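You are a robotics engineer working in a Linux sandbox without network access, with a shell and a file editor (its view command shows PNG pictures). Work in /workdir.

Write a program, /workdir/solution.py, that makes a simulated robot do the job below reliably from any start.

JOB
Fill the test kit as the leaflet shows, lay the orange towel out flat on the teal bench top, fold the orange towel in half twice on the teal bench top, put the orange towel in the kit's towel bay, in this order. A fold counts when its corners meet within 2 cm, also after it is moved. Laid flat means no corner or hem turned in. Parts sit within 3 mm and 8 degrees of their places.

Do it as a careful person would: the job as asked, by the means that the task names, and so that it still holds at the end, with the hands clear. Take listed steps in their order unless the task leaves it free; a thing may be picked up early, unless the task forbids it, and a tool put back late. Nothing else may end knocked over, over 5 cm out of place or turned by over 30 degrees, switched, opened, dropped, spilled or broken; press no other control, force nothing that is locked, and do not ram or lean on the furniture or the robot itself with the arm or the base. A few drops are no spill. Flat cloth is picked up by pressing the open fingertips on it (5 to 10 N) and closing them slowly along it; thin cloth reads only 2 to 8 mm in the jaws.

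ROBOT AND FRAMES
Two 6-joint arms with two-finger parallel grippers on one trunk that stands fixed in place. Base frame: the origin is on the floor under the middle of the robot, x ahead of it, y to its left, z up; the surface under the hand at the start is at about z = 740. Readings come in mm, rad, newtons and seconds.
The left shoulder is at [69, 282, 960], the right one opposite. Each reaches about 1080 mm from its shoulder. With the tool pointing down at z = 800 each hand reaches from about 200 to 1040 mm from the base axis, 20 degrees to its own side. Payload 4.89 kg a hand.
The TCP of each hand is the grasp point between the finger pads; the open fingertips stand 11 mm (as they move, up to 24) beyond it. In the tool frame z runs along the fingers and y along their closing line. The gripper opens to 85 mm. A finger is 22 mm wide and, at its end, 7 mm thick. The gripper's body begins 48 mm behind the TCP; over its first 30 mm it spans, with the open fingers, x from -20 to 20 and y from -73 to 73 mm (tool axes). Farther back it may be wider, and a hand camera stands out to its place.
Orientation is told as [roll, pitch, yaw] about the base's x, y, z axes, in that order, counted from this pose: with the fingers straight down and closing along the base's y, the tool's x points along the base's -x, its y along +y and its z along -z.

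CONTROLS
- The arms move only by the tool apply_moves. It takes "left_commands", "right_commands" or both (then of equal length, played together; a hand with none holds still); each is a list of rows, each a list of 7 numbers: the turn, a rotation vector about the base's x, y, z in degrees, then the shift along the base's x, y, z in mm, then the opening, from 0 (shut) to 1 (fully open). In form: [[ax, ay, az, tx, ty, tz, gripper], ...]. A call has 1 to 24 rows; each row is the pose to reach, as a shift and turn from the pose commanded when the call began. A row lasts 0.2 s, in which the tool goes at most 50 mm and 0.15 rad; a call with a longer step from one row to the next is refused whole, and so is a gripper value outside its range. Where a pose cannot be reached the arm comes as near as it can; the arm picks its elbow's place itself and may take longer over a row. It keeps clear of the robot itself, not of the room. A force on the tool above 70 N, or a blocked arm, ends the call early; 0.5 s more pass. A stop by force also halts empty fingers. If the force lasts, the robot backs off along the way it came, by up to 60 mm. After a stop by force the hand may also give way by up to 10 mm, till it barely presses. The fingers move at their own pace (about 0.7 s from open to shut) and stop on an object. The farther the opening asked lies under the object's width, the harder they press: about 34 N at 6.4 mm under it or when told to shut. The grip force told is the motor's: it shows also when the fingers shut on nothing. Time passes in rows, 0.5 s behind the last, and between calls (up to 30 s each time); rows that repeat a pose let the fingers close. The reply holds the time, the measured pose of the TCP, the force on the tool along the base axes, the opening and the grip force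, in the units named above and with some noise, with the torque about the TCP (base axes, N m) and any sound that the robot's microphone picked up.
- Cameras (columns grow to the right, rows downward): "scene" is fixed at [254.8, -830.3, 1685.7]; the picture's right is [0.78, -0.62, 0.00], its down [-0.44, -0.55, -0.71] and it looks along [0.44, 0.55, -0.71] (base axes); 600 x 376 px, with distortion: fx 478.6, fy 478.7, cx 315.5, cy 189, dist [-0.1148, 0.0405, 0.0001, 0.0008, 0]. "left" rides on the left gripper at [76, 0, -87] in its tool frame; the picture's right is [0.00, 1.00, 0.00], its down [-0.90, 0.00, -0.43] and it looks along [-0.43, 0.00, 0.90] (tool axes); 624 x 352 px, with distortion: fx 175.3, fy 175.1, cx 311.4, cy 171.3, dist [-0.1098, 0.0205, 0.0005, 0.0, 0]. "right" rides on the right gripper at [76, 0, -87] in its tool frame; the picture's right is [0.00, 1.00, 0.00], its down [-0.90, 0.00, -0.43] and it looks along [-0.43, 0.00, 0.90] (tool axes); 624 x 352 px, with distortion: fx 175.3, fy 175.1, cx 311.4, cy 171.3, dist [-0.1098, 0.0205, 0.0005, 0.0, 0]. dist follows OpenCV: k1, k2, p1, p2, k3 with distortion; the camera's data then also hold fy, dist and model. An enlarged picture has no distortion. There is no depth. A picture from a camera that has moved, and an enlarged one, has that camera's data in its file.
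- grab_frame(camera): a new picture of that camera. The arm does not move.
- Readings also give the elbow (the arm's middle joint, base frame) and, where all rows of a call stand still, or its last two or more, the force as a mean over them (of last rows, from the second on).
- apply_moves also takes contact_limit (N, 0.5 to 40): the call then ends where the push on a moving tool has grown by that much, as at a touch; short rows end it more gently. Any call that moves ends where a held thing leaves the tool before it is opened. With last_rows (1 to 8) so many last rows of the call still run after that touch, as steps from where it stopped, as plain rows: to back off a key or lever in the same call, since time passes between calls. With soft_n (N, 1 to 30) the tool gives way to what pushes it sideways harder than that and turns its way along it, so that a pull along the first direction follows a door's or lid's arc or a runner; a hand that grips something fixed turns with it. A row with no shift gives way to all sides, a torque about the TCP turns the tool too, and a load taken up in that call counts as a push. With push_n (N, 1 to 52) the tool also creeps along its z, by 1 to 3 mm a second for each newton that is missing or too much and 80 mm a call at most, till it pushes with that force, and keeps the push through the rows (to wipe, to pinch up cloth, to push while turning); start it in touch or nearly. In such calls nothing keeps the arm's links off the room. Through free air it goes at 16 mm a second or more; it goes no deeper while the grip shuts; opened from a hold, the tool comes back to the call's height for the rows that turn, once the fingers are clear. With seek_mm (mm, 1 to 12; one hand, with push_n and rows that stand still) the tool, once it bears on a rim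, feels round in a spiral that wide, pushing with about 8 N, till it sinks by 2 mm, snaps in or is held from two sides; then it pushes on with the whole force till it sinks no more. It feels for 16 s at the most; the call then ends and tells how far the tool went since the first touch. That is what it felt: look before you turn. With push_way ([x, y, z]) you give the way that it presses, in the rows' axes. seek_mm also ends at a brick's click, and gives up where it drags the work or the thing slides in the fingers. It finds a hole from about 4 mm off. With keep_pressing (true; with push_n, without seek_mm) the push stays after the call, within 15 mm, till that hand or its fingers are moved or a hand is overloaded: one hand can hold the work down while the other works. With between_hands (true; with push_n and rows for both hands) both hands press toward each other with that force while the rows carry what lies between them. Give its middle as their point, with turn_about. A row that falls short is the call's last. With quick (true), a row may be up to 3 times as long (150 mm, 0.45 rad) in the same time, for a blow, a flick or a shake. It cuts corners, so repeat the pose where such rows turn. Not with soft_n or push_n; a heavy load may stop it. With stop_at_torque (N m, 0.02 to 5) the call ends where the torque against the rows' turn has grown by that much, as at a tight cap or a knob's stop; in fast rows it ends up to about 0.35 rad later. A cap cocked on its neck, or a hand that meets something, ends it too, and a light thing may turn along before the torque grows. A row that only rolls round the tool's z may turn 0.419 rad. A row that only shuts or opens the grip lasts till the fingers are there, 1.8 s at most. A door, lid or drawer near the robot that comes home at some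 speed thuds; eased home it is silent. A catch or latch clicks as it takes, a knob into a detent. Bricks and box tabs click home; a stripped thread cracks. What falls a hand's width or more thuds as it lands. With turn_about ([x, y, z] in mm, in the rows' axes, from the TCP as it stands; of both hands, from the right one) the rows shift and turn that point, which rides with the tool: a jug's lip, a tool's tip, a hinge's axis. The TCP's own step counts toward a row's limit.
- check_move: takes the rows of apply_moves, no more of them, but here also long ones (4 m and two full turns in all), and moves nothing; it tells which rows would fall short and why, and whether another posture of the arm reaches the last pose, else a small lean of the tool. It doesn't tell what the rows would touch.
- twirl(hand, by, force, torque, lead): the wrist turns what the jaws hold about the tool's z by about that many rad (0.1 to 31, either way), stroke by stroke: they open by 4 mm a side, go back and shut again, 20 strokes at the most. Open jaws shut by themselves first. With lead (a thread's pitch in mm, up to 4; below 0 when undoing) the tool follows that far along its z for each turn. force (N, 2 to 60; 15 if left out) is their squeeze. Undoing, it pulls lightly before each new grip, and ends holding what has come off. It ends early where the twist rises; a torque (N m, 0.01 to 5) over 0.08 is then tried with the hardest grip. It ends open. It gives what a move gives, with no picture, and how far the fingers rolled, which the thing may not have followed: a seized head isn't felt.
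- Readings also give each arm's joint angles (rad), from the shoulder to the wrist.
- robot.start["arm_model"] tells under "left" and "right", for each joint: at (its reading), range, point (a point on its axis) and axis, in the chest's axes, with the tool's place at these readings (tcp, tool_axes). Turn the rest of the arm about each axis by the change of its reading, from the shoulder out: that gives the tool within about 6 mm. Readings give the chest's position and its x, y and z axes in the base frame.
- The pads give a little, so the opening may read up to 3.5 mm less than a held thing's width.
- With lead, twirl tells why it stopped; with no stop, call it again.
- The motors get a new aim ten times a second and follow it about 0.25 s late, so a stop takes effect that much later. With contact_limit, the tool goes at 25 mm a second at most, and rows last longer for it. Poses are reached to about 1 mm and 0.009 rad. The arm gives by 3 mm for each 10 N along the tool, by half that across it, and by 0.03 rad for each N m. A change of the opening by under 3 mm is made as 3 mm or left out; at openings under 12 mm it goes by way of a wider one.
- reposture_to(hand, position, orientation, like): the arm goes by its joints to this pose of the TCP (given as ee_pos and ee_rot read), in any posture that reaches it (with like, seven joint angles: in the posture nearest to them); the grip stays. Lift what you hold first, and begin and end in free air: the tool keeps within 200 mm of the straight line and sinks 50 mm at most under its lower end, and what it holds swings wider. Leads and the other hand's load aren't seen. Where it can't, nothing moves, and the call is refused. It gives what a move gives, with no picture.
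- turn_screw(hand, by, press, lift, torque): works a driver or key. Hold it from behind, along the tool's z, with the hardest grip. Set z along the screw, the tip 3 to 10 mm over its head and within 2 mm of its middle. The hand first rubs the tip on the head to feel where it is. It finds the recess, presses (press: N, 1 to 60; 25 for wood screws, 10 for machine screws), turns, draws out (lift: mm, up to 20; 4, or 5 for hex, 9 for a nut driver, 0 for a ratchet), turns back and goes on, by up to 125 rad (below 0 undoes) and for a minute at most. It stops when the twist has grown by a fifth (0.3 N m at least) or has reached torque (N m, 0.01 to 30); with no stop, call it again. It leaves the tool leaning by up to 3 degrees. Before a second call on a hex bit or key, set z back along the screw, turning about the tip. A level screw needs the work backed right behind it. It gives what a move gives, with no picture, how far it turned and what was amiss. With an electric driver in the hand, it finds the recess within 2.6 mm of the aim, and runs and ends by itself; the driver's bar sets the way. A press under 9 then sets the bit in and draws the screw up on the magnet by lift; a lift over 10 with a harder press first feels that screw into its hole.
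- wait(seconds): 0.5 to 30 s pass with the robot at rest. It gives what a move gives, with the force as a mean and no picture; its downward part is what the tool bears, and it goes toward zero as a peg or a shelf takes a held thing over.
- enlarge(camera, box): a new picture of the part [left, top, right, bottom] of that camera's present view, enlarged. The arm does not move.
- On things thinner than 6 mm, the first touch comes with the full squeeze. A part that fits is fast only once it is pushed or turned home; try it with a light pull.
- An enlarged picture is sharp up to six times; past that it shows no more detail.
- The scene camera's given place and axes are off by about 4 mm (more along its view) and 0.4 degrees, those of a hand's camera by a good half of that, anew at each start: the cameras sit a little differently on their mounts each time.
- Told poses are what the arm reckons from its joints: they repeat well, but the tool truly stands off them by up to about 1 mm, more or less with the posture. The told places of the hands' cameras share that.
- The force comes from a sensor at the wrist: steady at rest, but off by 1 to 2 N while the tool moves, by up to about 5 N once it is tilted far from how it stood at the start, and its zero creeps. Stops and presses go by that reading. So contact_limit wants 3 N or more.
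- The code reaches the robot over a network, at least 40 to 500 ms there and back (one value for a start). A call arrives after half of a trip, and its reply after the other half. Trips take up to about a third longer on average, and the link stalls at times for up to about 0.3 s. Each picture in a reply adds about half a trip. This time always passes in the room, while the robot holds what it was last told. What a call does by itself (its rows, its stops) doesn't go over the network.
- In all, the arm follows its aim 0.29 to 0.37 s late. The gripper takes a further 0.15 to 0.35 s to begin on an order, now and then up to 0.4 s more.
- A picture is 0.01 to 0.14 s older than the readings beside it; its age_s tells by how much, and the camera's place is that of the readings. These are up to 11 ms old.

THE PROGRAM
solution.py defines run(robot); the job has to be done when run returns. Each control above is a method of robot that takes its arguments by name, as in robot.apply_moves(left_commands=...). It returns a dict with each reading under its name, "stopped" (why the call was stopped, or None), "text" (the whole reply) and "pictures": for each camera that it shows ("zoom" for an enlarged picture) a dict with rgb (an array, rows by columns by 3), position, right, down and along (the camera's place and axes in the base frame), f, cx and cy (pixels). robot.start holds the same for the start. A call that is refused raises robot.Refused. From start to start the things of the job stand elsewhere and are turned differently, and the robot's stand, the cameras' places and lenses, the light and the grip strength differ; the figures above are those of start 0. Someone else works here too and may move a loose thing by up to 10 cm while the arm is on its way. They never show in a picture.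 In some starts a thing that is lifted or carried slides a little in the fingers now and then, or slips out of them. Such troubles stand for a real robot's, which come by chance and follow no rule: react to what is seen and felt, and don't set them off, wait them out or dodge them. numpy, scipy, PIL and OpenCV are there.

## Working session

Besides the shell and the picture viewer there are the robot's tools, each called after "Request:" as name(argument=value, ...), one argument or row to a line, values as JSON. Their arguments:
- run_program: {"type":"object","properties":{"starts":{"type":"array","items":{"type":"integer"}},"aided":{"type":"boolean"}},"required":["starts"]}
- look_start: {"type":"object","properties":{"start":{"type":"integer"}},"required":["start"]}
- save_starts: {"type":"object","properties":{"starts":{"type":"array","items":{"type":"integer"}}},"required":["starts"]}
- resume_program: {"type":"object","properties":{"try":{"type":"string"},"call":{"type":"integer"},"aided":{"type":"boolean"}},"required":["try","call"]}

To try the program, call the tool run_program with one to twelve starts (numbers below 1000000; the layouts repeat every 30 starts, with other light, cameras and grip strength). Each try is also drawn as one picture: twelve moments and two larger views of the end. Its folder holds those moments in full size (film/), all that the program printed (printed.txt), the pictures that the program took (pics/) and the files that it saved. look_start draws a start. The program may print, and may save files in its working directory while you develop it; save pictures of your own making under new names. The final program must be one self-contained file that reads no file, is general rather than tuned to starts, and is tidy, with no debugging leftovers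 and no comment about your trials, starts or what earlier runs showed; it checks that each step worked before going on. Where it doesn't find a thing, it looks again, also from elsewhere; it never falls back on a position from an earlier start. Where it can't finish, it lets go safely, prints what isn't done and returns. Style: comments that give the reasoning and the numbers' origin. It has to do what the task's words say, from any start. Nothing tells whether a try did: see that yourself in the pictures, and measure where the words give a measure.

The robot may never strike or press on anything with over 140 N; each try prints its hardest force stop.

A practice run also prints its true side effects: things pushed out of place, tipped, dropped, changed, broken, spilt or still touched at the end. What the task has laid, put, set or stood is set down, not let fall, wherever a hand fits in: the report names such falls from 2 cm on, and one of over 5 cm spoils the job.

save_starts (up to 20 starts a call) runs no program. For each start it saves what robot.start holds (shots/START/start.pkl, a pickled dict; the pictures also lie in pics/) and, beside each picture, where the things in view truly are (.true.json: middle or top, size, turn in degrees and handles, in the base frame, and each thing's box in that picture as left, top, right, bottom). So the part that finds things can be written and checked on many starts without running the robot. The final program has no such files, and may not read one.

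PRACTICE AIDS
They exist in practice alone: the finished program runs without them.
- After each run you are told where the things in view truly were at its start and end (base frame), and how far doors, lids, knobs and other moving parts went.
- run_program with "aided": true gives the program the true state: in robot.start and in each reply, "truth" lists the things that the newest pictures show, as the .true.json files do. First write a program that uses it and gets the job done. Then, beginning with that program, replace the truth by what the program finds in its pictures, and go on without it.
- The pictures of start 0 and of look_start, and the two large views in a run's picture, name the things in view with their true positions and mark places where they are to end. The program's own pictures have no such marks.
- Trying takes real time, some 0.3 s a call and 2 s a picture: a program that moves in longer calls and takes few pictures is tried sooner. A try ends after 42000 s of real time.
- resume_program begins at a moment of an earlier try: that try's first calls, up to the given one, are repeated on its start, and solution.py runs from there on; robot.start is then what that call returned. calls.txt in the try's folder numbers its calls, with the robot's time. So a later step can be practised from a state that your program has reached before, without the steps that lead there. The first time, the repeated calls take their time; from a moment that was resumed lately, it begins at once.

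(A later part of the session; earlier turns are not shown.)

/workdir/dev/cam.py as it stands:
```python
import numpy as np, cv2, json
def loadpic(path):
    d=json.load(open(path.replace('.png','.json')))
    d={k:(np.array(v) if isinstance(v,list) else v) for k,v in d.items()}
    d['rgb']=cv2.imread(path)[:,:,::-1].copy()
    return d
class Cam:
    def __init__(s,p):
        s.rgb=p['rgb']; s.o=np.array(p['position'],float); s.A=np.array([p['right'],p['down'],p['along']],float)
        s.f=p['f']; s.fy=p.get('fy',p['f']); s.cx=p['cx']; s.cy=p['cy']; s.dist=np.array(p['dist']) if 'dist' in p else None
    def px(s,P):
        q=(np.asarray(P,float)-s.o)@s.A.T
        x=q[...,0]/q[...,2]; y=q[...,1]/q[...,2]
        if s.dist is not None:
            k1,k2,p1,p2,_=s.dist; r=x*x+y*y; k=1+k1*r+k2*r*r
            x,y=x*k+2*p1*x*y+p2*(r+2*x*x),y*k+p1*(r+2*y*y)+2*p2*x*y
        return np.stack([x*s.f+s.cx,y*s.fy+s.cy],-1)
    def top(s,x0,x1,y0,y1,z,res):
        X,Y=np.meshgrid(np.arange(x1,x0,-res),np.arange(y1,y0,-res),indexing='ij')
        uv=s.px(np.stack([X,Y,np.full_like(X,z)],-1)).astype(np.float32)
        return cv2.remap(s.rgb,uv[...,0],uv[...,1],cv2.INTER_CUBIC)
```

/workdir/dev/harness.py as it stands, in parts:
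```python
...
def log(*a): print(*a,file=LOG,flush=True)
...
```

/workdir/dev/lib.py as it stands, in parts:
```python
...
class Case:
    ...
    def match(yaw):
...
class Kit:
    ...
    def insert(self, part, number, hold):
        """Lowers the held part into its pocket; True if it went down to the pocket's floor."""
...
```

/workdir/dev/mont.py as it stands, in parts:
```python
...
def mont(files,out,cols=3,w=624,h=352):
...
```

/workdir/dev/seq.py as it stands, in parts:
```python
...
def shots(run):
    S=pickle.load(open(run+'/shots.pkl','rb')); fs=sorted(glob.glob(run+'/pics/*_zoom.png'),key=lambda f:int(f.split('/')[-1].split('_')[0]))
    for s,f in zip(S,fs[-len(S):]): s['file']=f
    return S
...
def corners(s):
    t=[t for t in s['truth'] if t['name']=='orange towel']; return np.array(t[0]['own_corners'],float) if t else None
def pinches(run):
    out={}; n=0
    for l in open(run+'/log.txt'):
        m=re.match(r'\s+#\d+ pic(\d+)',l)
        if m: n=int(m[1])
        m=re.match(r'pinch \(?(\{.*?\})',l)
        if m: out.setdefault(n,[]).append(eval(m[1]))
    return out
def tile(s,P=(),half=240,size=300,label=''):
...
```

Request:
run_program(
  starts=[42,43,44,45,46,47,48,49,50,51,52,53],
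  aided=true,
)

```text
start 42: the program ran to its end; ended at 603 s after 256 calls; force stops 0; side effects: none; picture: runs/018_start42/film.png
truly, at the start (base frame, mm): blue test gauge middle [579.0, -103.0, 755.0], turned -78.0 degrees; green test gauge middle [646.0, -204.0, 755.0], turned -47.0 degrees; red test gauge middle [555.0, -189.0, 755.0], turned -6.0 degrees; small test adapter middle [697.0, -76.0, 756.0], turned 151.0 degrees; test coupling middle [453.0, -97.0, 758.0], turned 21.0 degrees; medium test adapter middle [562.0, -300.0, 756.0], turned -107.0 degrees; test coupling middle [480.0, -211.0, 758.0], turned 95.0 degrees; large test adapter middle [612.0, -289.0, 756.0], turned -92.0 degrees; test coupling middle [388.0, -155.0, 758.0], turned 120.0 degrees; orange towel middle [509.0, 97.0, 755.0], its own corners [[558.0, 114.0, 741.0], [613.0, 55.0, 743.0], [409.0, 82.0, 741.0], [513.0, 177.0, 746.0]], 32% lying open; teal bench top top [700.0, -120.0, 740.0], turned -90.0 degrees; kit's towel bay top [622.0, -445.0, 744.0], turned -90.0 degrees; test kit case middle [558.0, -445.0, 754.0], turned -90.0 degrees
truly, at the end (base frame, mm): blue test gauge middle [490.0, -378.0, 767.0], turned -90.0 degrees; green test gauge middle [488.0, -447.0, 767.0], turned -88.0 degrees; red test gauge middle [487.0, -513.0, 767.0], turned -94.0 degrees; small test adapter middle [424.0, -392.0, 768.0], turned 150.0 degrees; test coupling middle [425.0, -361.0, 770.0], turned 21.0 degrees; medium test adapter middle [422.0, -459.0, 768.0], turned -93.0 degrees; test coupling middle [423.0, -493.0, 770.0], turned 94.0 degrees; large test adapter middle [421.0, -527.0, 768.0], turned -91.0 degrees; test coupling middle [424.0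, -427.0, 770.0], turned 120.0 degrees; orange towel middle [520.0, -97.0, 748.0], its own corners [[388.0, -176.0, 741.0], [393.0, -134.0, 741.0], [518.0, -24.0, 741.0], [681.0, -188.0, 743.0]], 53% lying open; teal bench top top [700.0, -120.0, 740.0], turned -90.0 degrees; kit's towel bay top [623.0, -449.0, 744.0], turned -91.0 degrees
0 gave up 0.31 0.62 0.95 W 0.95 W 0.95 0.96 W 0.97 F1 0.5 F2 0.27 0.32 0.47 0.52 0.51

start 43: the program ran to its end; ended at 564 s after 260 calls; force stops 0; side effects: none; picture: runs/018_start43/film.png
truly, at the start (base frame, mm): blue test gauge middle [505.0, -144.0, 755.0], turned -114.0 degrees; green test gauge middle [393.0, -1.0, 755.0], turned 79.0 degrees; red test gauge middle [665.0, -7.0, 755.0], turned 11.0 degrees; small test adapter middle [465.0, -61.0, 756.0], turned -81.0 degrees; test coupling middle [398.0, -63.0, 758.0], turned -6.0 degrees; medium test adapter middle [460.0, -5.0, 756.0], turned -167.0 degrees; test coupling middle [607.0, -108.0, 758.0], turned 122.0 degrees; large test adapter middle [409.0, -241.0, 756.0], turned -155.0 degrees; test coupling middle [524.0, -250.0, 758.0], turned -102.0 degrees; orange towel middle [494.0, 165.0, 757.0], its own corners [[534.0, 209.0, 741.0], [609.0, 165.0, 750.0], [422.0, 135.0, 741.0], [432.0, 255.0, 741.0]], 30% lying open; teal bench top top [650.0, -70.0, 740.0], turned -90.0 degrees; kit's towel bay top [572.0, -395.0, 744.0], turned -90.0 degrees; test kit case middle [508.0, -395.0, 754.0], turned -90.0 degrees; test kit leaflet middle [839.0, -52.0, 873.0], turned -90.0 degrees
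truly, at the end (base frame, mm): blue test gauge middle [438.0, -329.0, 767.0], turned -93.0 degrees; green test gauge middle [437.0, -396.0, 767.0], turned -93.0 degrees; red test gauge middle [436.0, -464.0, 767.0], turned -88.0 degrees; small test adapter middle [373.0, -344.0, 768.0], turned -91.0 degrees; test coupling middle [372.0, -377.0, 770.0], turned -6.0 degrees; medium test adapter middle [371.0, -410.0, 768.0], turned -153.0 degrees; test coupling middle [372.0, -311.0, 770.0], turned 122.0 degrees; large test adapter middle [371.0, -478.0, 768.0], turned -150.0 degrees; test coupling middle [371.0, -443.0, 770.0], turned -102.0 degrees; orange towel middle [422.0, 213.0, 748.0], its own corners [[332.0, 176.0, 741.0], [566.0, 256.0, 751.0], [493.0, 57.0, 741.0], [348.0, 144.0, 741.0]], 53% lying open; teal bench top top [650.0, -70.0, 740.0], turned -90.0 degrees; kit's towel bay top [572.0, -399.0, 744.0], turned -91.0 degrees
1 gave up 0.29 0.57 0.89 0.95 W 0.96 W 0.91 0.96 W 0.97 W 0.91 0.97 F1 0.49 F2 0.3 0.44 0.5

start 44: the program ran to its end; ended at 563 s after 256 calls; force stops 0; side effects: none; picture: runs/018_start44/film.png
truly, at the start (base frame, mm): blue test gauge middle [617.0, -20.0, 755.0], turned 45.0 degrees; green test gauge middle [806.0, -93.0, 755.0], turned 109.0 degrees; red test gauge middle [723.0, -101.0, 755.0], turned 18.0 degrees; small test adapter middle [653.0, 92.0, 756.0], turned 95.0 degrees; test coupling middle [660.0, 140.0, 758.0], turned 137.0 degrees; medium test adapter middle [538.0, -102.0, 756.0], turned -68.0 degrees; test coupling middle [570.0, 86.0, 758.0], turned 11.0 degrees; large test adapter middle [529.0, -43.0, 756.0], turned -166.0 degrees; test coupling middle [478.0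, 90.0, 758.0], turned 5.0 degrees; orange towel middle [575.0, 311.0, 756.0], its own corners [[628.0, 316.0, 741.0], [690.0, 270.0, 750.0], [478.0, 305.0, 741.0], [533.0, 398.0, 747.0]], 30% lying open; teal bench top top [750.0, 30.0, 740.0], turned -90.0 degrees; kit's towel bay top [672.0, -295.0, 744.0], turned -90.0 degrees; test kit case middle [608.0, -295.0, 754.0], turned -90.0 degrees; test kit leaflet middle [969.0, -65.0, 873.0], turned -86.0 degrees
truly, at the end (base frame, mm): blue test gauge middle [537.0, -227.0, 767.0], turned -89.0 degrees; green test gauge middle [537.0, -297.0, 767.0], turned -92.0 degrees; red test gauge middle [536.0, -364.0, 767.0], turned -97.0 degrees; small test adapter middle [472.0, -243.0, 768.0], turned 96.0 degrees; test coupling middle [472.0, -211.0, 770.0], turned 141.0 degrees; medium test adapter middle [471.0, -310.0, 768.0], turned -88.0 degrees; test coupling middle [470.0, -343.0, 770.0], turned -1.0 degrees; large test adapter middle [470.0, -376.0, 768.0], turned -150.0 degrees; test coupling middle [472.0, -278.0, 770.0], turned 5.0 degrees; orange towel middle [595.0, 27.0, 749.0], its own corners [[528.0, 21.0, 741.0], [522.0, 37.0, 741.0], [514.0, 78.0, 752.0], [522.0, 47.0, 752.0]], 23% lying open; teal bench top top [750.0, 30.0, 740.0], turned -90.0 degrees; kit's towel bay top [671.0, -298.0, 744.0], turned -91.0 degrees; test kit leaflet middle [969.0, -65.0, 873.0], turned -86.0 degrees; test kit case middle [607.0, -297.0, 754.0], turned -91.0 degrees
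2 0.29 0.54 0.65 0.97 W 0.95 F1 0.49 F2 0.47 0.48 0.49 0.97 F1 0.49 F2 0.25 gap 10
(53, 5, 0) (-25, 8, 0) True [123, 142, 143, 148] 60

start 45: the program ran to its end; ended at 676 s after 270 calls; force stops 0; side effects: none; picture: runs/018_start45/film.png
truly, at the start (base frame, mm): blue test gauge middle [536.0, -30.0, 755.0], turned 47.0 degrees; green test gauge middle [625.0, -132.0, 755.0], turned 149.0 degrees; red test gauge middle [540.0, -194.0, 755.0], turned -18.0 degrees; small test adapter middle [592.0, -256.0, 756.0], turned -91.0 degrees; test coupling middle [699.0, -297.0, 758.0], turned -70.0 degrees; medium test adapter middle [547.0, -272.0, 756.0], turned 77.0 degrees; test coupling middle [698.0, -179.0, 758.0], turned 156.0 degrees; large test adapter middle [766.0, -149.0, 756.0], turned 170.0 degrees; test coupling middle [705.0, -128.0, 758.0], turned 130.0 degrees; orange towel middle [584.0, 161.0, 754.0], its own corners [[639.0, 150.0, 741.0], [686.0, 97.0, 744.0], [500.0, 177.0, 741.0], [582.0, 249.0, 767.0]], 33% lying open; teal bench top top [750.0, -120.0, 740.0], turned -90.0 degrees; kit's towel bay top [672.0, -445.0, 744.0], turned -90.0 degrees; test kit case middle [608.0, -445.0, 754.0], turned -90.0 degrees
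truly, at the end (base frame, mm): blue test gauge middle [538.0, -378.0, 767.0], turned -87.0 degrees; green test gauge middle [538.0, -445.0, 767.0], turned -93.0 degrees; red test gauge middle [537.0, -514.0, 767.0], turned -90.0 degrees; small test adapter middle [472.0, -393.0, 768.0], turned -89.0 degrees; test coupling middle [473.0, -492.0, 770.0], turned -70.0 degrees; medium test adapter middle [472.0, -460.0, 768.0], turned 89.0 degrees; test coupling middle [473.0, -427.0, 770.0], turned 156.0 degrees; large test adapter middle [473.0, -527.0, 768.0], turned 149.0 degrees; test coupling middle [473.0, -361.0, 770.0], turned 130.0 degrees; orange towel middle [587.0, 194.0, 743.0], its own corners [[736.0, 53.0, 741.0], [440.0, 58.0, 741.0], [437.0, 314.0, 741.0], [727.0, 276.0, 741.0]], 87% lying open; teal bench top top [750.0, -120.0, 740.0], turned -90.0 degrees; kit's towel bay top [672.0, -445.0, 744.0], turned -90.0 degrees; test kit case middle [608.0, -445.0, 754.0], turned -90.0 degrees
3 gave up 0.32 0.66 0.95 W 0.96 W 0.96 F1 0.49 F2 0.31 0.45 0.82 0.96 W 0.96 W 0.97 F1 0.47 0.48 0.84

start 46: the program ran to its end; ended at 456 s after 236 calls; force stops 0; side effects: none; picture: runs/018_start46/film.png
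truly, at the start (base frame, mm): blue test gauge middle [645.0, 38.0, 755.0], turned -42.0 degrees; green test gauge middle [547.0, -166.0, 755.0], turned 48.0 degrees; red test gauge middle [534.0, 26.0, 755.0], turned -108.0 degrees; small test adapter middle [637.0, -92.0, 756.0], turned 103.0 degrees; test coupling middle [507.0, -98.0, 758.0], turned -44.0 degrees; medium test adapter middle [472.0, -148.0, 756.0], turned 157.0 degrees; test coupling middle [616.0, -172.0, 758.0], turned -44.0 degrees; large test adapter middle [770.0, -78.0, 756.0], turned 65.0 degrees; test coupling middle [672.0, -189.0, 758.0], turned -27.0 degrees; orange towel middle [530.0, 191.0, 751.0], its own corners [[589.0, 204.0, 741.0], [652.0, 159.0, 744.0], [440.0, 160.0, 741.0], [393.0, 281.0, 741.0]], 43% lying open; teal bench top top [700.0, -70.0, 740.0], turned -90.0 degrees; kit's towel bay top [622.0, -395.0, 744.0], turned -90.0 degrees; test kit case middle [558.0, -395.0, 754.0], turned -90.0 degrees; test kit leaflet middle [924.0, -36.0, 873.0], turned -91.0 degrees
truly, at the end (base frame, mm): blue test gauge middle [487.0, -327.0, 767.0], turned -88.0 degrees; green test gauge middle [487.0, -396.0, 767.0], turned -90.0 degrees; red test gauge middle [487.0, -463.0, 767.0], turned -92.0 degrees; small test adapter middle [422.0, -343.0, 768.0], turned 92.0 degrees; test coupling middle [515.0, -74.0, 750.0], turned -17.0 degrees; medium test adapter middle [422.0, -410.0, 768.0], turned 149.0 degrees; test coupling middle [621.0, -205.0, 750.0], turned -75.0 degrees; large test adapter middle [421.0, -477.0, 768.0], turned 91.0 degrees; test coupling middle [671.0, -221.0, 758.0], turned -35.0 degrees; orange towel middle [550.0, 7.0, 747.0], its own corners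 [[477.0, 82.0, 743.0], [478.0, 81.0, 741.0], [462.0, 21.0, 748.0], [479.0, 60.0, 743.0]], 27% lying open; teal bench top top [700.0, -70.0, 740.0], turned -90.0 degrees; kit's towel bay top [622.0, -395.0, 744.0], turned -90.0 degrees; test kit leaflet middle [924.0, -36.0, 873.0], turned -91.0 degrees
KIT the kit is not full
4 0.41 0.65 0.93 F1 0.49 F2 0.26 gap 41
(72, 5, 0) (25, 0, 0) True [154, 153, 148, 153] 63

start 47: the program ran to its end; ended at 548 s after 234 calls; force stops 0; side effects: none; picture: runs/018_start47/film.png
truly, at the start (base frame, mm): blue test gauge middle [618.0, -99.0, 755.0], turned -22.0 degrees; green test gauge middle [466.0, -48.0, 755.0], turned -100.0 degrees; red test gauge middle [719.0, -109.0, 755.0], turned -52.0 degrees; small test adapter middle [697.0, -37.0, 756.0], turned -98.0 degrees; test coupling middle [506.0, -145.0, 758.0], turned 155.0 degrees; medium test adapter middle [667.0, 25.0, 756.0], turned 166.0 degrees; test coupling middle [553.0, 77.0, 758.0], turned 134.0 degrees; large test adapter middle [625.0, 121.0, 756.0], turned -161.0 degrees; test coupling middle [741.0, -30.0, 758.0], turned 154.0 degrees; orange towel middle [547.0, 290.0, 753.0], its own corners [[613.0, 325.0, 741.0], [653.0, 243.0, 754.0], [456.0, 255.0, 741.0], [522.0, 376.0, 749.0]], 39% lying open; teal bench top top [750.0, 30.0, 740.0], turned -90.0 degrees; kit's towel bay top [672.0, -295.0, 744.0], turned -90.0 degrees; test kit case middle [608.0, -295.0, 754.0], turned -90.0 degrees; test kit leaflet middle [927.0, -72.0, 873.0], turned -91.0 degrees
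truly, at the end (base frame, mm): blue test gauge middle [533.0, -225.0, 767.0], turned -90.0 degrees; green test gauge middle [533.0, -293.0, 767.0], turned -91.0 degrees; red test gauge middle [534.0, -361.0, 767.0], turned -91.0 degrees; small test adapter middle [468.0, -242.0, 768.0], turned -92.0 degrees; test coupling middle [468.0, -341.0, 770.0], turned -153.0 degrees; medium test adapter middle [469.0, -309.0, 768.0], turned 151.0 degrees; test coupling middle [467.0, -210.0, 770.0], turned 134.0 degrees; large test adapter middle [469.0, -376.0, 768.0], turned -148.0 degrees; test coupling middle [468.0, -275.0, 770.0], turned 156.0 degrees; orange towel middle [614.0, -74.0, 747.0], its own corners [[739.0, -98.0, 742.0], [459.0, -142.0, 741.0], [547.0, 89.0, 746.0], [787.0, -80.0, 742.0]], 56% lying open; teal bench top top [750.0, 30.0, 740.0], turned -90.0 degrees; kit's towel bay top [668.0, -291.0, 744.0], turned -89.0 degrees; test kit leaflet middle [927.0, -72.0, 873.0], turned -91.0 degrees; test kit case middle [604.0, -292.0, 754.0], turned -89.0 degrees
5 gave up 0.36 0.76 0.9 0.95 F1 0.49 0.45 0.53 0.54 0.53

start 48: the program ran to its end; ended at 583 s after 250 calls; force stops 0; side effects: none; picture: runs/018_start48/film.png
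truly, at the start (base frame, mm): blue test gauge middle [388.0, -113.0, 755.0], turned -93.0 degrees; green test gauge middle [548.0, -173.0, 755.0], turned 61.0 degrees; red test gauge middle [659.0, -105.0, 755.0], turned 109.0 degrees; small test adapter middle [561.0, -33.0, 756.0], turned -85.0 degrees; test coupling middle [403.0, -211.0, 758.0], turned -67.0 degrees; medium test adapter middle [621.0, -192.0, 756.0], turned -150.0 degrees; test coupling middle [564.0, -100.0, 758.0], turned 10.0 degrees; large test adapter middle [657.0, 47.0, 756.0], turned 133.0 degrees; test coupling middle [448.0, -135.0, 758.0], turned -153.0 degrees; orange towel middle [521.0, 178.0, 757.0], its own corners [[574.0, 196.0, 741.0], [628.0, 152.0, 747.0], [436.0, 155.0, 741.0], [508.0, 251.0, 775.0]], 31% lying open; teal bench top top [650.0, -70.0, 740.0], turned -90.0 degrees; kit's towel bay top [572.0, -395.0, 744.0], turned -90.0 degrees; test kit case middle [508.0, -395.0, 754.0], turned -90.0 degrees; test kit leaflet middle [860.0, -178.0, 873.0], turned -88.0 degrees
truly, at the end (base frame, mm): blue test gauge middle [439.0, -326.0, 767.0], turned -88.0 degrees; green test gauge middle [437.0, -393.0, 767.0], turned -88.0 degrees; red test gauge middle [434.0, -461.0, 767.0], turned -91.0 degrees; small test adapter middle [374.0, -338.0, 768.0], turned -96.0 degrees; test coupling middle [370.0, -438.0, 770.0], turned -29.0 degrees; medium test adapter middle [371.0, -405.0, 768.0], turned -151.0 degrees; test coupling middle [375.0, -306.0, 770.0], turned 10.0 degrees; large test adapter middle [368.0, -472.0, 768.0], turned 152.0 degrees; test coupling middle [373.0, -372.0, 770.0], turned -153.0 degrees; orange towel middle [480.0, 205.0, 746.0], its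 own corners [[398.0, 168.0, 755.0], [307.0, 161.0, 742.0], [583.0, 66.0, 741.0], [620.0, 278.0, 743.0]], 57% lying open; teal bench top top [650.0, -70.0, 740.0], turned -90.0 degrees; kit's towel bay top [571.0, -399.0, 744.0], turned -92.0 degrees
6 gave up 0.3 0.45 0.61 0.78 0.96 W 0.96 F1 0.49 F2 0.27 0.26 0.28 0.53

start 49: the program ran to its end; ended at 485 s after 234 calls; force stops 0; side effects: none; picture: runs/018_start49/film.png
truly, at the start (base frame, mm): blue test gauge middle [650.0, -148.0, 755.0], turned 31.0 degrees; green test gauge middle [760.0, -87.0, 755.0], turned -123.0 degrees; red test gauge middle [642.0, 13.0, 755.0], turned -114.0 degrees; small test adapter middle [597.0, 88.0, 756.0], turned 130.0 degrees; test coupling middle [679.0, -68.0, 758.0], turned 130.0 degrees; medium test adapter middle [513.0, -36.0, 756.0], turned -78.0 degrees; test coupling middle [505.0, -171.0, 758.0], turned 90.0 degrees; large test adapter middle [395.0, -49.0, 756.0], turned -72.0 degrees; test coupling middle [601.0, -73.0, 758.0], turned 60.0 degrees; orange towel middle [541.0, 179.0, 753.0], its own corners [[597.0, 203.0, 741.0], [659.0, 167.0, 748.0], [469.0, 152.0, 741.0], [417.0, 250.0, 741.0]], 36% lying open; teal bench top top [700.0, -20.0, 740.0], turned -90.0 degrees; kit's towel bay top [622.0, -345.0, 744.0], turned -90.0 degrees; test kit case middle [558.0, -345.0, 754.0], turned -90.0 degrees; test kit leaflet middle [920.0, -137.0, 873.0], turned -89.0 degrees
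truly, at the end (base frame, mm): blue test gauge middle [487.0, -278.0, 767.0], turned -89.0 degrees; green test gauge middle [487.0, -345.0, 767.0], turned -91.0 degrees; red test gauge middle [488.0, -412.0, 767.0], turned -92.0 degrees; small test adapter middle [422.0, -293.0, 768.0], turned 152.0 degrees; test coupling middle [422.0, -262.0, 770.0], turned 130.0 degrees; medium test adapter middle [422.0, -360.0, 768.0], turned -88.0 degrees; test coupling middle [422.0, -394.0, 770.0], turned 91.0 degrees; large test adapter middle [422.0, -428.0, 768.0], turned -92.0 degrees; test coupling middle [422.0, -328.0, 770.0], turned 60.0 degrees; orange towel middle [541.0, -38.0, 741.0], its own corners [[691.0, 101.0, 750.0], [400.0, 112.0, 741.0], [392.0, -182.0, 742.0], [684.0, -188.0, 741.0]], 100% lying open; teal bench top top [700.0, -20.0, 740.0], turned -90.0 degrees; kit's towel bay top [622.0, -345.0, 744.0], turned -90.0 degrees; test kit case middle [558.0, -345.0, 754.0], turned -90.0 degrees
7 gave up 0.36 0.55 0.95 W 0.95 W 0.95 F1 0.47 0.47 0.47 0.51 0.86 0.96

start 50: the program ran to its end; ended at 310 s after 128 calls; force stops 1, the hardest at 70 N; side effects: none; picture: runs/018_start50/film.png
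truly, at the start (base frame, mm): blue test gauge middle [741.0, -88.0, 755.0], turned 89.0 degrees; green test gauge middle [602.0, 37.0, 755.0], turned 68.0 degrees; red test gauge middle [580.0, -116.0, 755.0], turned 87.0 degrees; small test adapter middle [441.0, -38.0, 756.0], turned 174.0 degrees; test coupling middle [469.0, 149.0, 758.0], turned -14.0 degrees; medium test adapter middle [511.0, -113.0, 756.0], turned 41.0 degrees; test coupling middle [534.0, 79.0, 758.0], turned 1.0 degrees; large test adapter middle [566.0, 122.0, 756.0], turned -80.0 degrees; test coupling middle [474.0, 108.0, 758.0], turned -133.0 degrees; orange towel middle [542.0, 295.0, 753.0], its own corners [[602.0, 315.0, 741.0], [641.0, 255.0, 772.0], [460.0, 253.0, 741.0], [425.0, 397.0, 741.0]], 41% lying open; teal bench top top [700.0, 30.0, 740.0], turned -90.0 degrees; kit's towel bay top [622.0, -295.0, 744.0], turned -90.0 degrees; test kit case middle [558.0, -295.0, 754.0], turned -90.0 degrees
truly, at the end (base frame, mm): blue test gauge middle [741.0, -88.0, 755.0], turned 89.0 degrees; green test gauge middle [620.0, 31.0, 755.0], turned 60.0 degrees; red test gauge middle [487.0, -367.0, 767.0], turned -54.0 degrees; small test adapter middle [445.0, -5.0, 749.0], turned 177.0 degrees; test coupling middle [562.0, 148.0, 750.0], turned 154.0 degrees; medium test adapter middle [505.0, -144.0, 752.0], turned 68.0 degrees; test coupling middle [486.0, 98.0, 750.0], turned -66.0 degrees; large test adapter middle [577.0, 120.0, 756.0], turned -89.0 degrees; test coupling middle [544.0, 109.0, 750.0], turned -20.0 degrees; orange towel middle [521.0, 200.0, 747.0], its own corners [[645.0, 37.0, 771.0], [404.0, 110.0, 741.0], [412.0, 362.0, 751.0], [673.0, 325.0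, 742.0]], 89% lying open; teal bench top top [700.0, 30.0, 740.0], turned -90.0 degrees; kit's towel bay top [622.0, -299.0, 744.0], turned -90.0 degrees
KIT no red part is to be seen on the bench
8 gave up 0.4 0.45 0.65 0.91 0.92 0.92 0.81 0.86

start 51: the program ran to its end; ended at 66 s after 30 calls; force stops 0; side effects: none; picture: runs/018_start51/film.png
truly, at the start (base frame, mm): blue test gauge middle [493.0, 3.0, 755.0], turned -103.0 degrees; green test gauge middle [611.0, -31.0, 755.0], turned -89.0 degrees; red test gauge middle [784.0, 40.0, 755.0], turned -125.0 degrees; small test adapter middle [655.0, 164.0, 756.0], turned -105.0 degrees; test coupling middle [723.0, -28.0, 758.0], turned 9.0 degrees; medium test adapter middle [708.0, -136.0, 756.0], turned 102.0 degrees; test coupling middle [688.0, -80.0, 758.0], turned -13.0 degrees; large test adapter middle [644.0, 68.0, 756.0], turned -64.0 degrees; test coupling middle [505.0, 128.0, 758.0], turned 52.0 degrees; orange towel middle [593.0, 290.0, 755.0], its own corners [[645.0, 312.0, 741.0], [699.0, 249.0, 743.0], [484.0, 272.0, 741.0], [598.0, 368.0, 747.0]], 31% lying open; teal bench top top [750.0, 30.0, 740.0], turned -90.0 degrees; kit's towel bay top [672.0, -295.0, 744.0], turned -90.0 degrees; test kit case middle [608.0, -295.0, 754.0], turned -90.0 degrees
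truly, at the end (base frame, mm): blue test gauge middle [493.0, 3.0, 755.0], turned -103.0 degrees; green test gauge middle [611.0, -31.0, 755.0], turned -89.0 degrees; red test gauge middle [784.0, 40.0, 755.0], turned -125.0 degrees; small test adapter middle [655.0, 164.0, 756.0], turned -105.0 degrees; test coupling middle [723.0, -28.0, 758.0], turned 9.0 degrees; medium test adapter middle [700.0, -151.0, 756.0], turned 65.0 degrees; test coupling middle [655.0, -110.0, 750.0], turned 176.0 degrees; large test adapter middle [644.0, 68.0, 756.0], turned -64.0 degrees; test coupling middle [505.0, 128.0, 758.0], turned 52.0 degrees; orange towel middle [594.0, -53.0, 755.0], its own corners [[753.0, 13.0, 745.0], [722.0, -122.0, 741.0], [457.0, -70.0, 741.0], [478.0, 77.0, 741.0]], 59% lying open; teal bench top top [750.0, 30.0, 740.0], turned -90.0 degrees; kit's towel bay top [672.0, -295.0, 744.0], turned -90.0 degrees; test kit case middle [608.0, -295.0, 754.0], turned -90.0 degrees; test kit leaflet middle [958.0, -80.0, 873.0], turned -84.0 degrees
KIT no red part is to be seen on the bench
ERR 0.31

start 52: the program ran to its end; ended at 534 s after 230 calls; force stops 0; side effects: none; picture: runs/018_start52/film.png
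truly, at the start (base frame, mm): blue test gauge middle [451.0, 51.0, 755.0], turned 83.0 degrees; green test gauge middle [622.0, 42.0, 755.0], turned -82.0 degrees; red test gauge middle [417.0, -82.0, 755.0], turned -111.0 degrees; small test adapter middle [546.0, -117.0, 756.0], turned -30.0 degrees; test coupling middle [609.0, -23.0, 758.0], turned -7.0 degrees; medium test adapter middle [506.0, 113.0, 756.0], turned -177.0 degrees; test coupling middle [698.0, 7.0, 758.0], turned 89.0 degrees; large test adapter middle [581.0, 139.0, 756.0], turned -146.0 degrees; test coupling middle [484.0, -125.0, 758.0], turned -73.0 degrees; orange towel middle [554.0, 281.0, 754.0], its own corners [[602.0, 308.0, 741.0], [664.0, 272.0, 752.0], [468.0, 220.0, 741.0], [534.0, 356.0, 750.0]], 34% lying open; teal bench top top [700.0, 30.0, 740.0], turned -90.0 degrees; kit's towel bay top [622.0, -295.0, 744.0], turned -90.0 degrees; test kit case middle [558.0, -295.0, 754.0], turned -90.0 degrees; test kit leaflet middle [925.0, -143.0, 873.0], turned -87.0 degrees
truly, at the end (base frame, mm): blue test gauge middle [487.0, -230.0, 767.0], turned -87.0 degrees; green test gauge middle [488.0, -298.0, 767.0], turned -93.0 degrees; red test gauge middle [487.0, -367.0, 767.0], turned -93.0 degrees; small test adapter middle [422.0, -246.0, 768.0], turned -35.0 degrees; test coupling middle [422.0, -280.0, 770.0], turned -7.0 degrees; medium test adapter middle [422.0, -314.0, 768.0], turned -149.0 degrees; test coupling middle [422.0, -215.0, 770.0], turned 89.0 degrees; large test adapter middle [422.0, -380.0, 768.0], turned -149.0 degrees; test coupling middle [422.0, -346.0, 770.0], turned -73.0 degrees; orange towel middle [538.0, 172.0, 741.0], its own corners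 [[686.0, 28.0, 743.0], [684.0, 320.0, 741.0], [393.0, 319.0, 741.0], [390.0, 26.0, 741.0]], 100% lying open; teal bench top top [700.0, 30.0, 740.0], turned -90.0 degrees; kit's towel bay top [622.0, -299.0, 744.0], turned -90.0 degrees
10 gave up 0.34 0.58 0.92 0.97 W 0.96 F1 0.49 0.96 F1 0.49 0.48 0.52 0.96

start 53: the program ran to its end; ended at 381 s after 191 calls; force stops 0; side effects: none; picture: runs/018_start53/film.png
truly, at the start (base frame, mm): blue test gauge middle [717.0, 43.0, 755.0], turned 93.0 degrees; green test gauge middle [793.0, -233.0, 755.0], turned -23.0 degrees; red test gauge middle [745.0, -140.0, 755.0], turned 50.0 degrees; small test adapter middle [594.0, 27.0, 756.0], turned 160.0 degrees; test coupling middle [633.0, -158.0, 758.0], turned 30.0 degrees; medium test adapter middle [661.0, -104.0, 756.0], turned 41.0 degrees; test coupling middle [586.0, -27.0, 758.0], turned 2.0 degrees; large test adapter middle [457.0, -136.0, 756.0], turned -91.0 degrees; test coupling middle [615.0, -210.0, 758.0], turned -174.0 degrees; orange towel middle [630.0, 194.0, 755.0], its own corners [[684.0, 212.0, 741.0], [739.0, 153.0, 742.0], [552.0, 202.0, 741.0], [617.0, 267.0, 757.0]], 33% lying open; teal bench top top [750.0, -70.0, 740.0], turned -90.0 degrees; kit's towel bay top [672.0, -395.0, 744.0], turned -90.0 degrees; test kit case middle [608.0, -395.0, 754.0], turned -90.0 degrees
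truly, at the end (base frame, mm): blue test gauge middle [537.0, -327.0, 767.0], turned -89.0 degrees; green test gauge middle [537.0, -395.0, 767.0], turned -89.0 degrees; red test gauge middle [537.0, -463.0, 767.0], turned -88.0 degrees; small test adapter middle [471.0, -343.0, 768.0], turned 146.0 degrees; test coupling middle [473.0, -377.0, 770.0], turned 30.0 degrees; medium test adapter middle [472.0, -411.0, 768.0], turned 27.0 degrees; test coupling middle [472.0, -312.0, 770.0], turned 3.0 degrees; large test adapter middle [472.0, -476.0, 768.0], turned -91.0 degrees; test coupling middle [473.0, -443.0, 770.0], turned -174.0 degrees; orange towel middle [616.0, 52.0, 746.0], its own corners [[645.0, 180.0, 742.0], [640.0, 177.0, 741.0], [524.0, 91.0, 748.0], [545.0, 71.0, 749.0]], 34% lying open; teal bench top top [750.0, -70.0, 740.0], turned -90.0 degrees; kit's towel bay top [672.0, -395.0, 744.0], turned -90.0 degrees
11 0.32 0.54 0.92 0.96 F1 0.48 F2 0.25 gap 21
(34, -7, 8) (0, 0, 1) True [313, 128, 119, 274] 150
```

```bash
cd /workdir
cat > dev/sg.py <<'E'
"""python3 dev/sg.py SIZE COLS runs... : the states before and after every fold or stow"""
import sys; sys.path.insert(0,'/workdir/dev')
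from seq import *
size,cols=int(sys.argv[1]),int(sys.argv[2]); ims=[]
for run in sys.argv[3:]:
    S=shots(run); P=pinches(run); pend=None; w=''
    for l in open(run+'/log.txt'):
        m=re.match(r'(first_fold|second_fold|stow) Q',l)
        if m: pend=m[1]; w=''
        if pend and 'push_n=8' in l: w+=' '+'/'.join(re.findall(r' w([0-9.]+)',l))
        m=re.match(r'\s+#\d+ pic(\d+)',l)
        if m: last=int(m[1])
        if pend and l.startswith('share'):
            ims.append(tile(S[last],[],half=180,size=size,label=run.split('start')[-1]+f' p{last} {pend[:3]}{w}'))
            print(run[-2:],last,pend,w,l.strip()[:-10],(corners(S[last])-[*corners(S[last])[0,:2],740]).astype(int).tolist()); pend=None
mont(ims,'/workdir/out/a.png',cols,size,size)
E
python3 dev/sg.py 245 8 runs/018_start4{2,3,4,5,6,7,8,9} runs/018_start5{2,3}
```

```text
42 40 first_fold  2.3/2.3 share 0.499 sides [300. 149. 298. 149.] blunt [3.3 4.3 0.5 1. ] ragged 2.2 [[0, 0, 2], [-3, -3, 1], [-299, -2, 1], [-294, 1, 6]]
42 41 second_fold  8.7/3.0 share 0.268 sides [152. 151. 150. 170.] blunt [16.7  0.3  3.   2.1] ragged 9.6 [[0, 0, 3], [22, -20, 1], [17, -9, 1], [-1, -2, 1]]
43 43 first_fold  2.3/2.0 share 0.486 sides [152. 290. 145. 305.] blunt [10.   1.5 11.4  5.6] ragged 10.9 [[0, 0, 3], [-288, -25, 12], [-302, 2, 7], [-7, 22, 3]]
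43 44 second_fold  12.8/5.6 share 0.296 sides [140. 195. 178. 155.] blunt [ 0.2  2.1 31.6  2.7] ragged 25.5 [[0, 0, 22], [-9, 3, 1], [-26, 98, 1], [-41, 96, 4]]
44 36 first_fold  2.3/2.3 share 0.494 sides [149. 294. 147. 300.] blunt [4.9 0.7 1.3 3.5] ragged 3.0 [[0, 0, 1], [-2, -1, 2], [291, 5, 2], [299, 2, 1]]
44 37 second_fold  10.4/6.8 share 0.473 sides [148. 298. 145. 280.] blunt [2.9 5.6 5.2 0.5] ragged 5.2 [[0, 0, 1], [0, -1, 3], [273, 42, 3], [272, 43, 1]]
44 41 first_fold  2.3/2.3 share 0.493 sides [296. 149. 297. 147.] blunt [3.5 4.1 0.5 0.7] ragged 3.1 [[0, 0, 3], [1, -3, 1], [297, -3, 1], [295, -1, 2]]
44 42 second_fold  6.8/6.8 share 0.252 sides [147. 150. 151. 151.] blunt [1.5 1.8 2.2 2.5] ragged 1.4 [[0, 0, 1], [8, -6, 1], [10, -1, 3], [8, -2, 5]]
44 45 stow  2.3 share 0.212 sides [123. 142. 143. 148.] blunt [11.1  7.   3.3  7.8] ragged 10.8 [[0, 0, 1], [-6, 16, 1], [-14, 57, 12], [-6, 26, 12]]
45 36 first_fold  6.0/2.4 share 0.489 sides [302. 152. 291. 142.] blunt [4.3 8.9 8.1 1.3] ragged 8.7 [[0, 0, 1], [2, -32, 1], [-291, 16, 1], [-296, 20, 3]]
45 37 second_fold  13.2/10.8 share 0.306 sides [142. 199. 198. 156.] blunt [ 4.3  1.1 45.4  8.7] ragged 35.7 [[0, 0, 3], [16, -122, 12], [29, -89, 1], [2, 1, 1]]
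45 43 first_fold  2.4/3.1 share 0.469 sides [151. 291. 133. 301.] blunt [7.6 0.7 2.1 6.2] ragged 5.0 [[0, 0, 1], [-294, -22, 3], [-302, -16, 5], [-6, 13, 1]]
46 40 first_fold  2.5/2.5 share 0.491 sides [148. 294. 148. 298.] blunt [5.4 1.1 0.8 5.9] ragged 4.5 [[0, 0, 1], [7, 2, 8], [297, 6, 9], [296, 4, 1]]
46 41 second_fold  6.1/3.6 share 0.259 sides [159. 150. 151. 148.] blunt [3.4 7.8 0.7 2.9] ragged 3.2 [[0, 0, 1], [-32, 26, 1], [-4, 20, 8], [2, 15, 1]]
46 44 stow  4.3 share 0.253 sides [154. 153. 148. 153.] blunt [ 4.6  1.8 16.9  7.6] ragged 12.7 [[0, 0, 3], [1, -1, 1], [-15, -61, 8], [2, -22, 3]]
47 38 first_fold  1.9/2.4 share 0.495 sides [310. 147. 297. 147.] blunt [16.9  5.2  0.9  7.3] ragged 14.0 [[0, 0, 1], [-294, 13, 1], [-310, -11, 1], [-16, 4, 4]]
48 42 first_fold  2.4/2.4 share 0.494 sides [300. 150. 297. 147.] blunt [ 5.1  4.6  0.8 14.2] ragged 9.6 [[0, 0, 2], [-4, -2, 1], [-301, 9, 1], [-296, 10, 3]]
48 43 second_fold  6.5/6.0 share 0.267 sides [162. 152. 153. 155.] blunt [15.5  4.3  2.8  5.9] ragged 13.9 [[0, 0, 3], [7, -5, 2], [4, 1, 1], [-29, 19, 1]]
49 36 first_fold  2.8/2.0 share 0.466 sides [296. 132. 291. 156.] blunt [6.1 7.  3.8 4.1] ragged 8.2 [[0, 0, 2], [-296, 5, 1], [-294, 27, 1], [-18, -22, 4]]
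52 36 first_fold  2.4/2.4 share 0.495 sides [298. 148. 299. 148.] blunt [ 4.2  2.3 13.2  0.7] ragged 12.9 [[0, 0, 2], [-4, -3, 1], [-297, 27, 1], [-295, 33, 4]]
52 38 first_fold  4.0/2.4 share 0.493 sides [298. 146. 301. 148.] blunt [ 1.8  4.3 13.7  1.2] ragged 12.3 [[0, 0, 2], [-3, 2, 1], [-297, 31, 1], [-293, 38, 4]]
53 35 first_fold  2.4/2.4 share 0.481 sides [300. 147. 286. 147.] blunt [5.8 8.6 2.  0.4] ragged 4.9 [[0, 0, 1], [-295, 6, 1], [-300, 11, 2], [-3, 5, 3]]
53 36 second_fold  6.9/4.1 share 0.252 sides [155. 161. 151. 136.] blunt [ 2.2 11.  13.9  3. ] ragged 9.4 [[0, 0, 4], [-2, 7, 4], [-13, 16, 3], [-9, -4, 7]]
53 39 stow  4.3 share 0.316 sides [313. 128. 119. 274.] blunt [107.7  22.5   2.5   0.5] ragged 46.4 [[0, 0, 2], [-5, -3, 1], [-121, -89, 8], [-100, -109, 9]]
```

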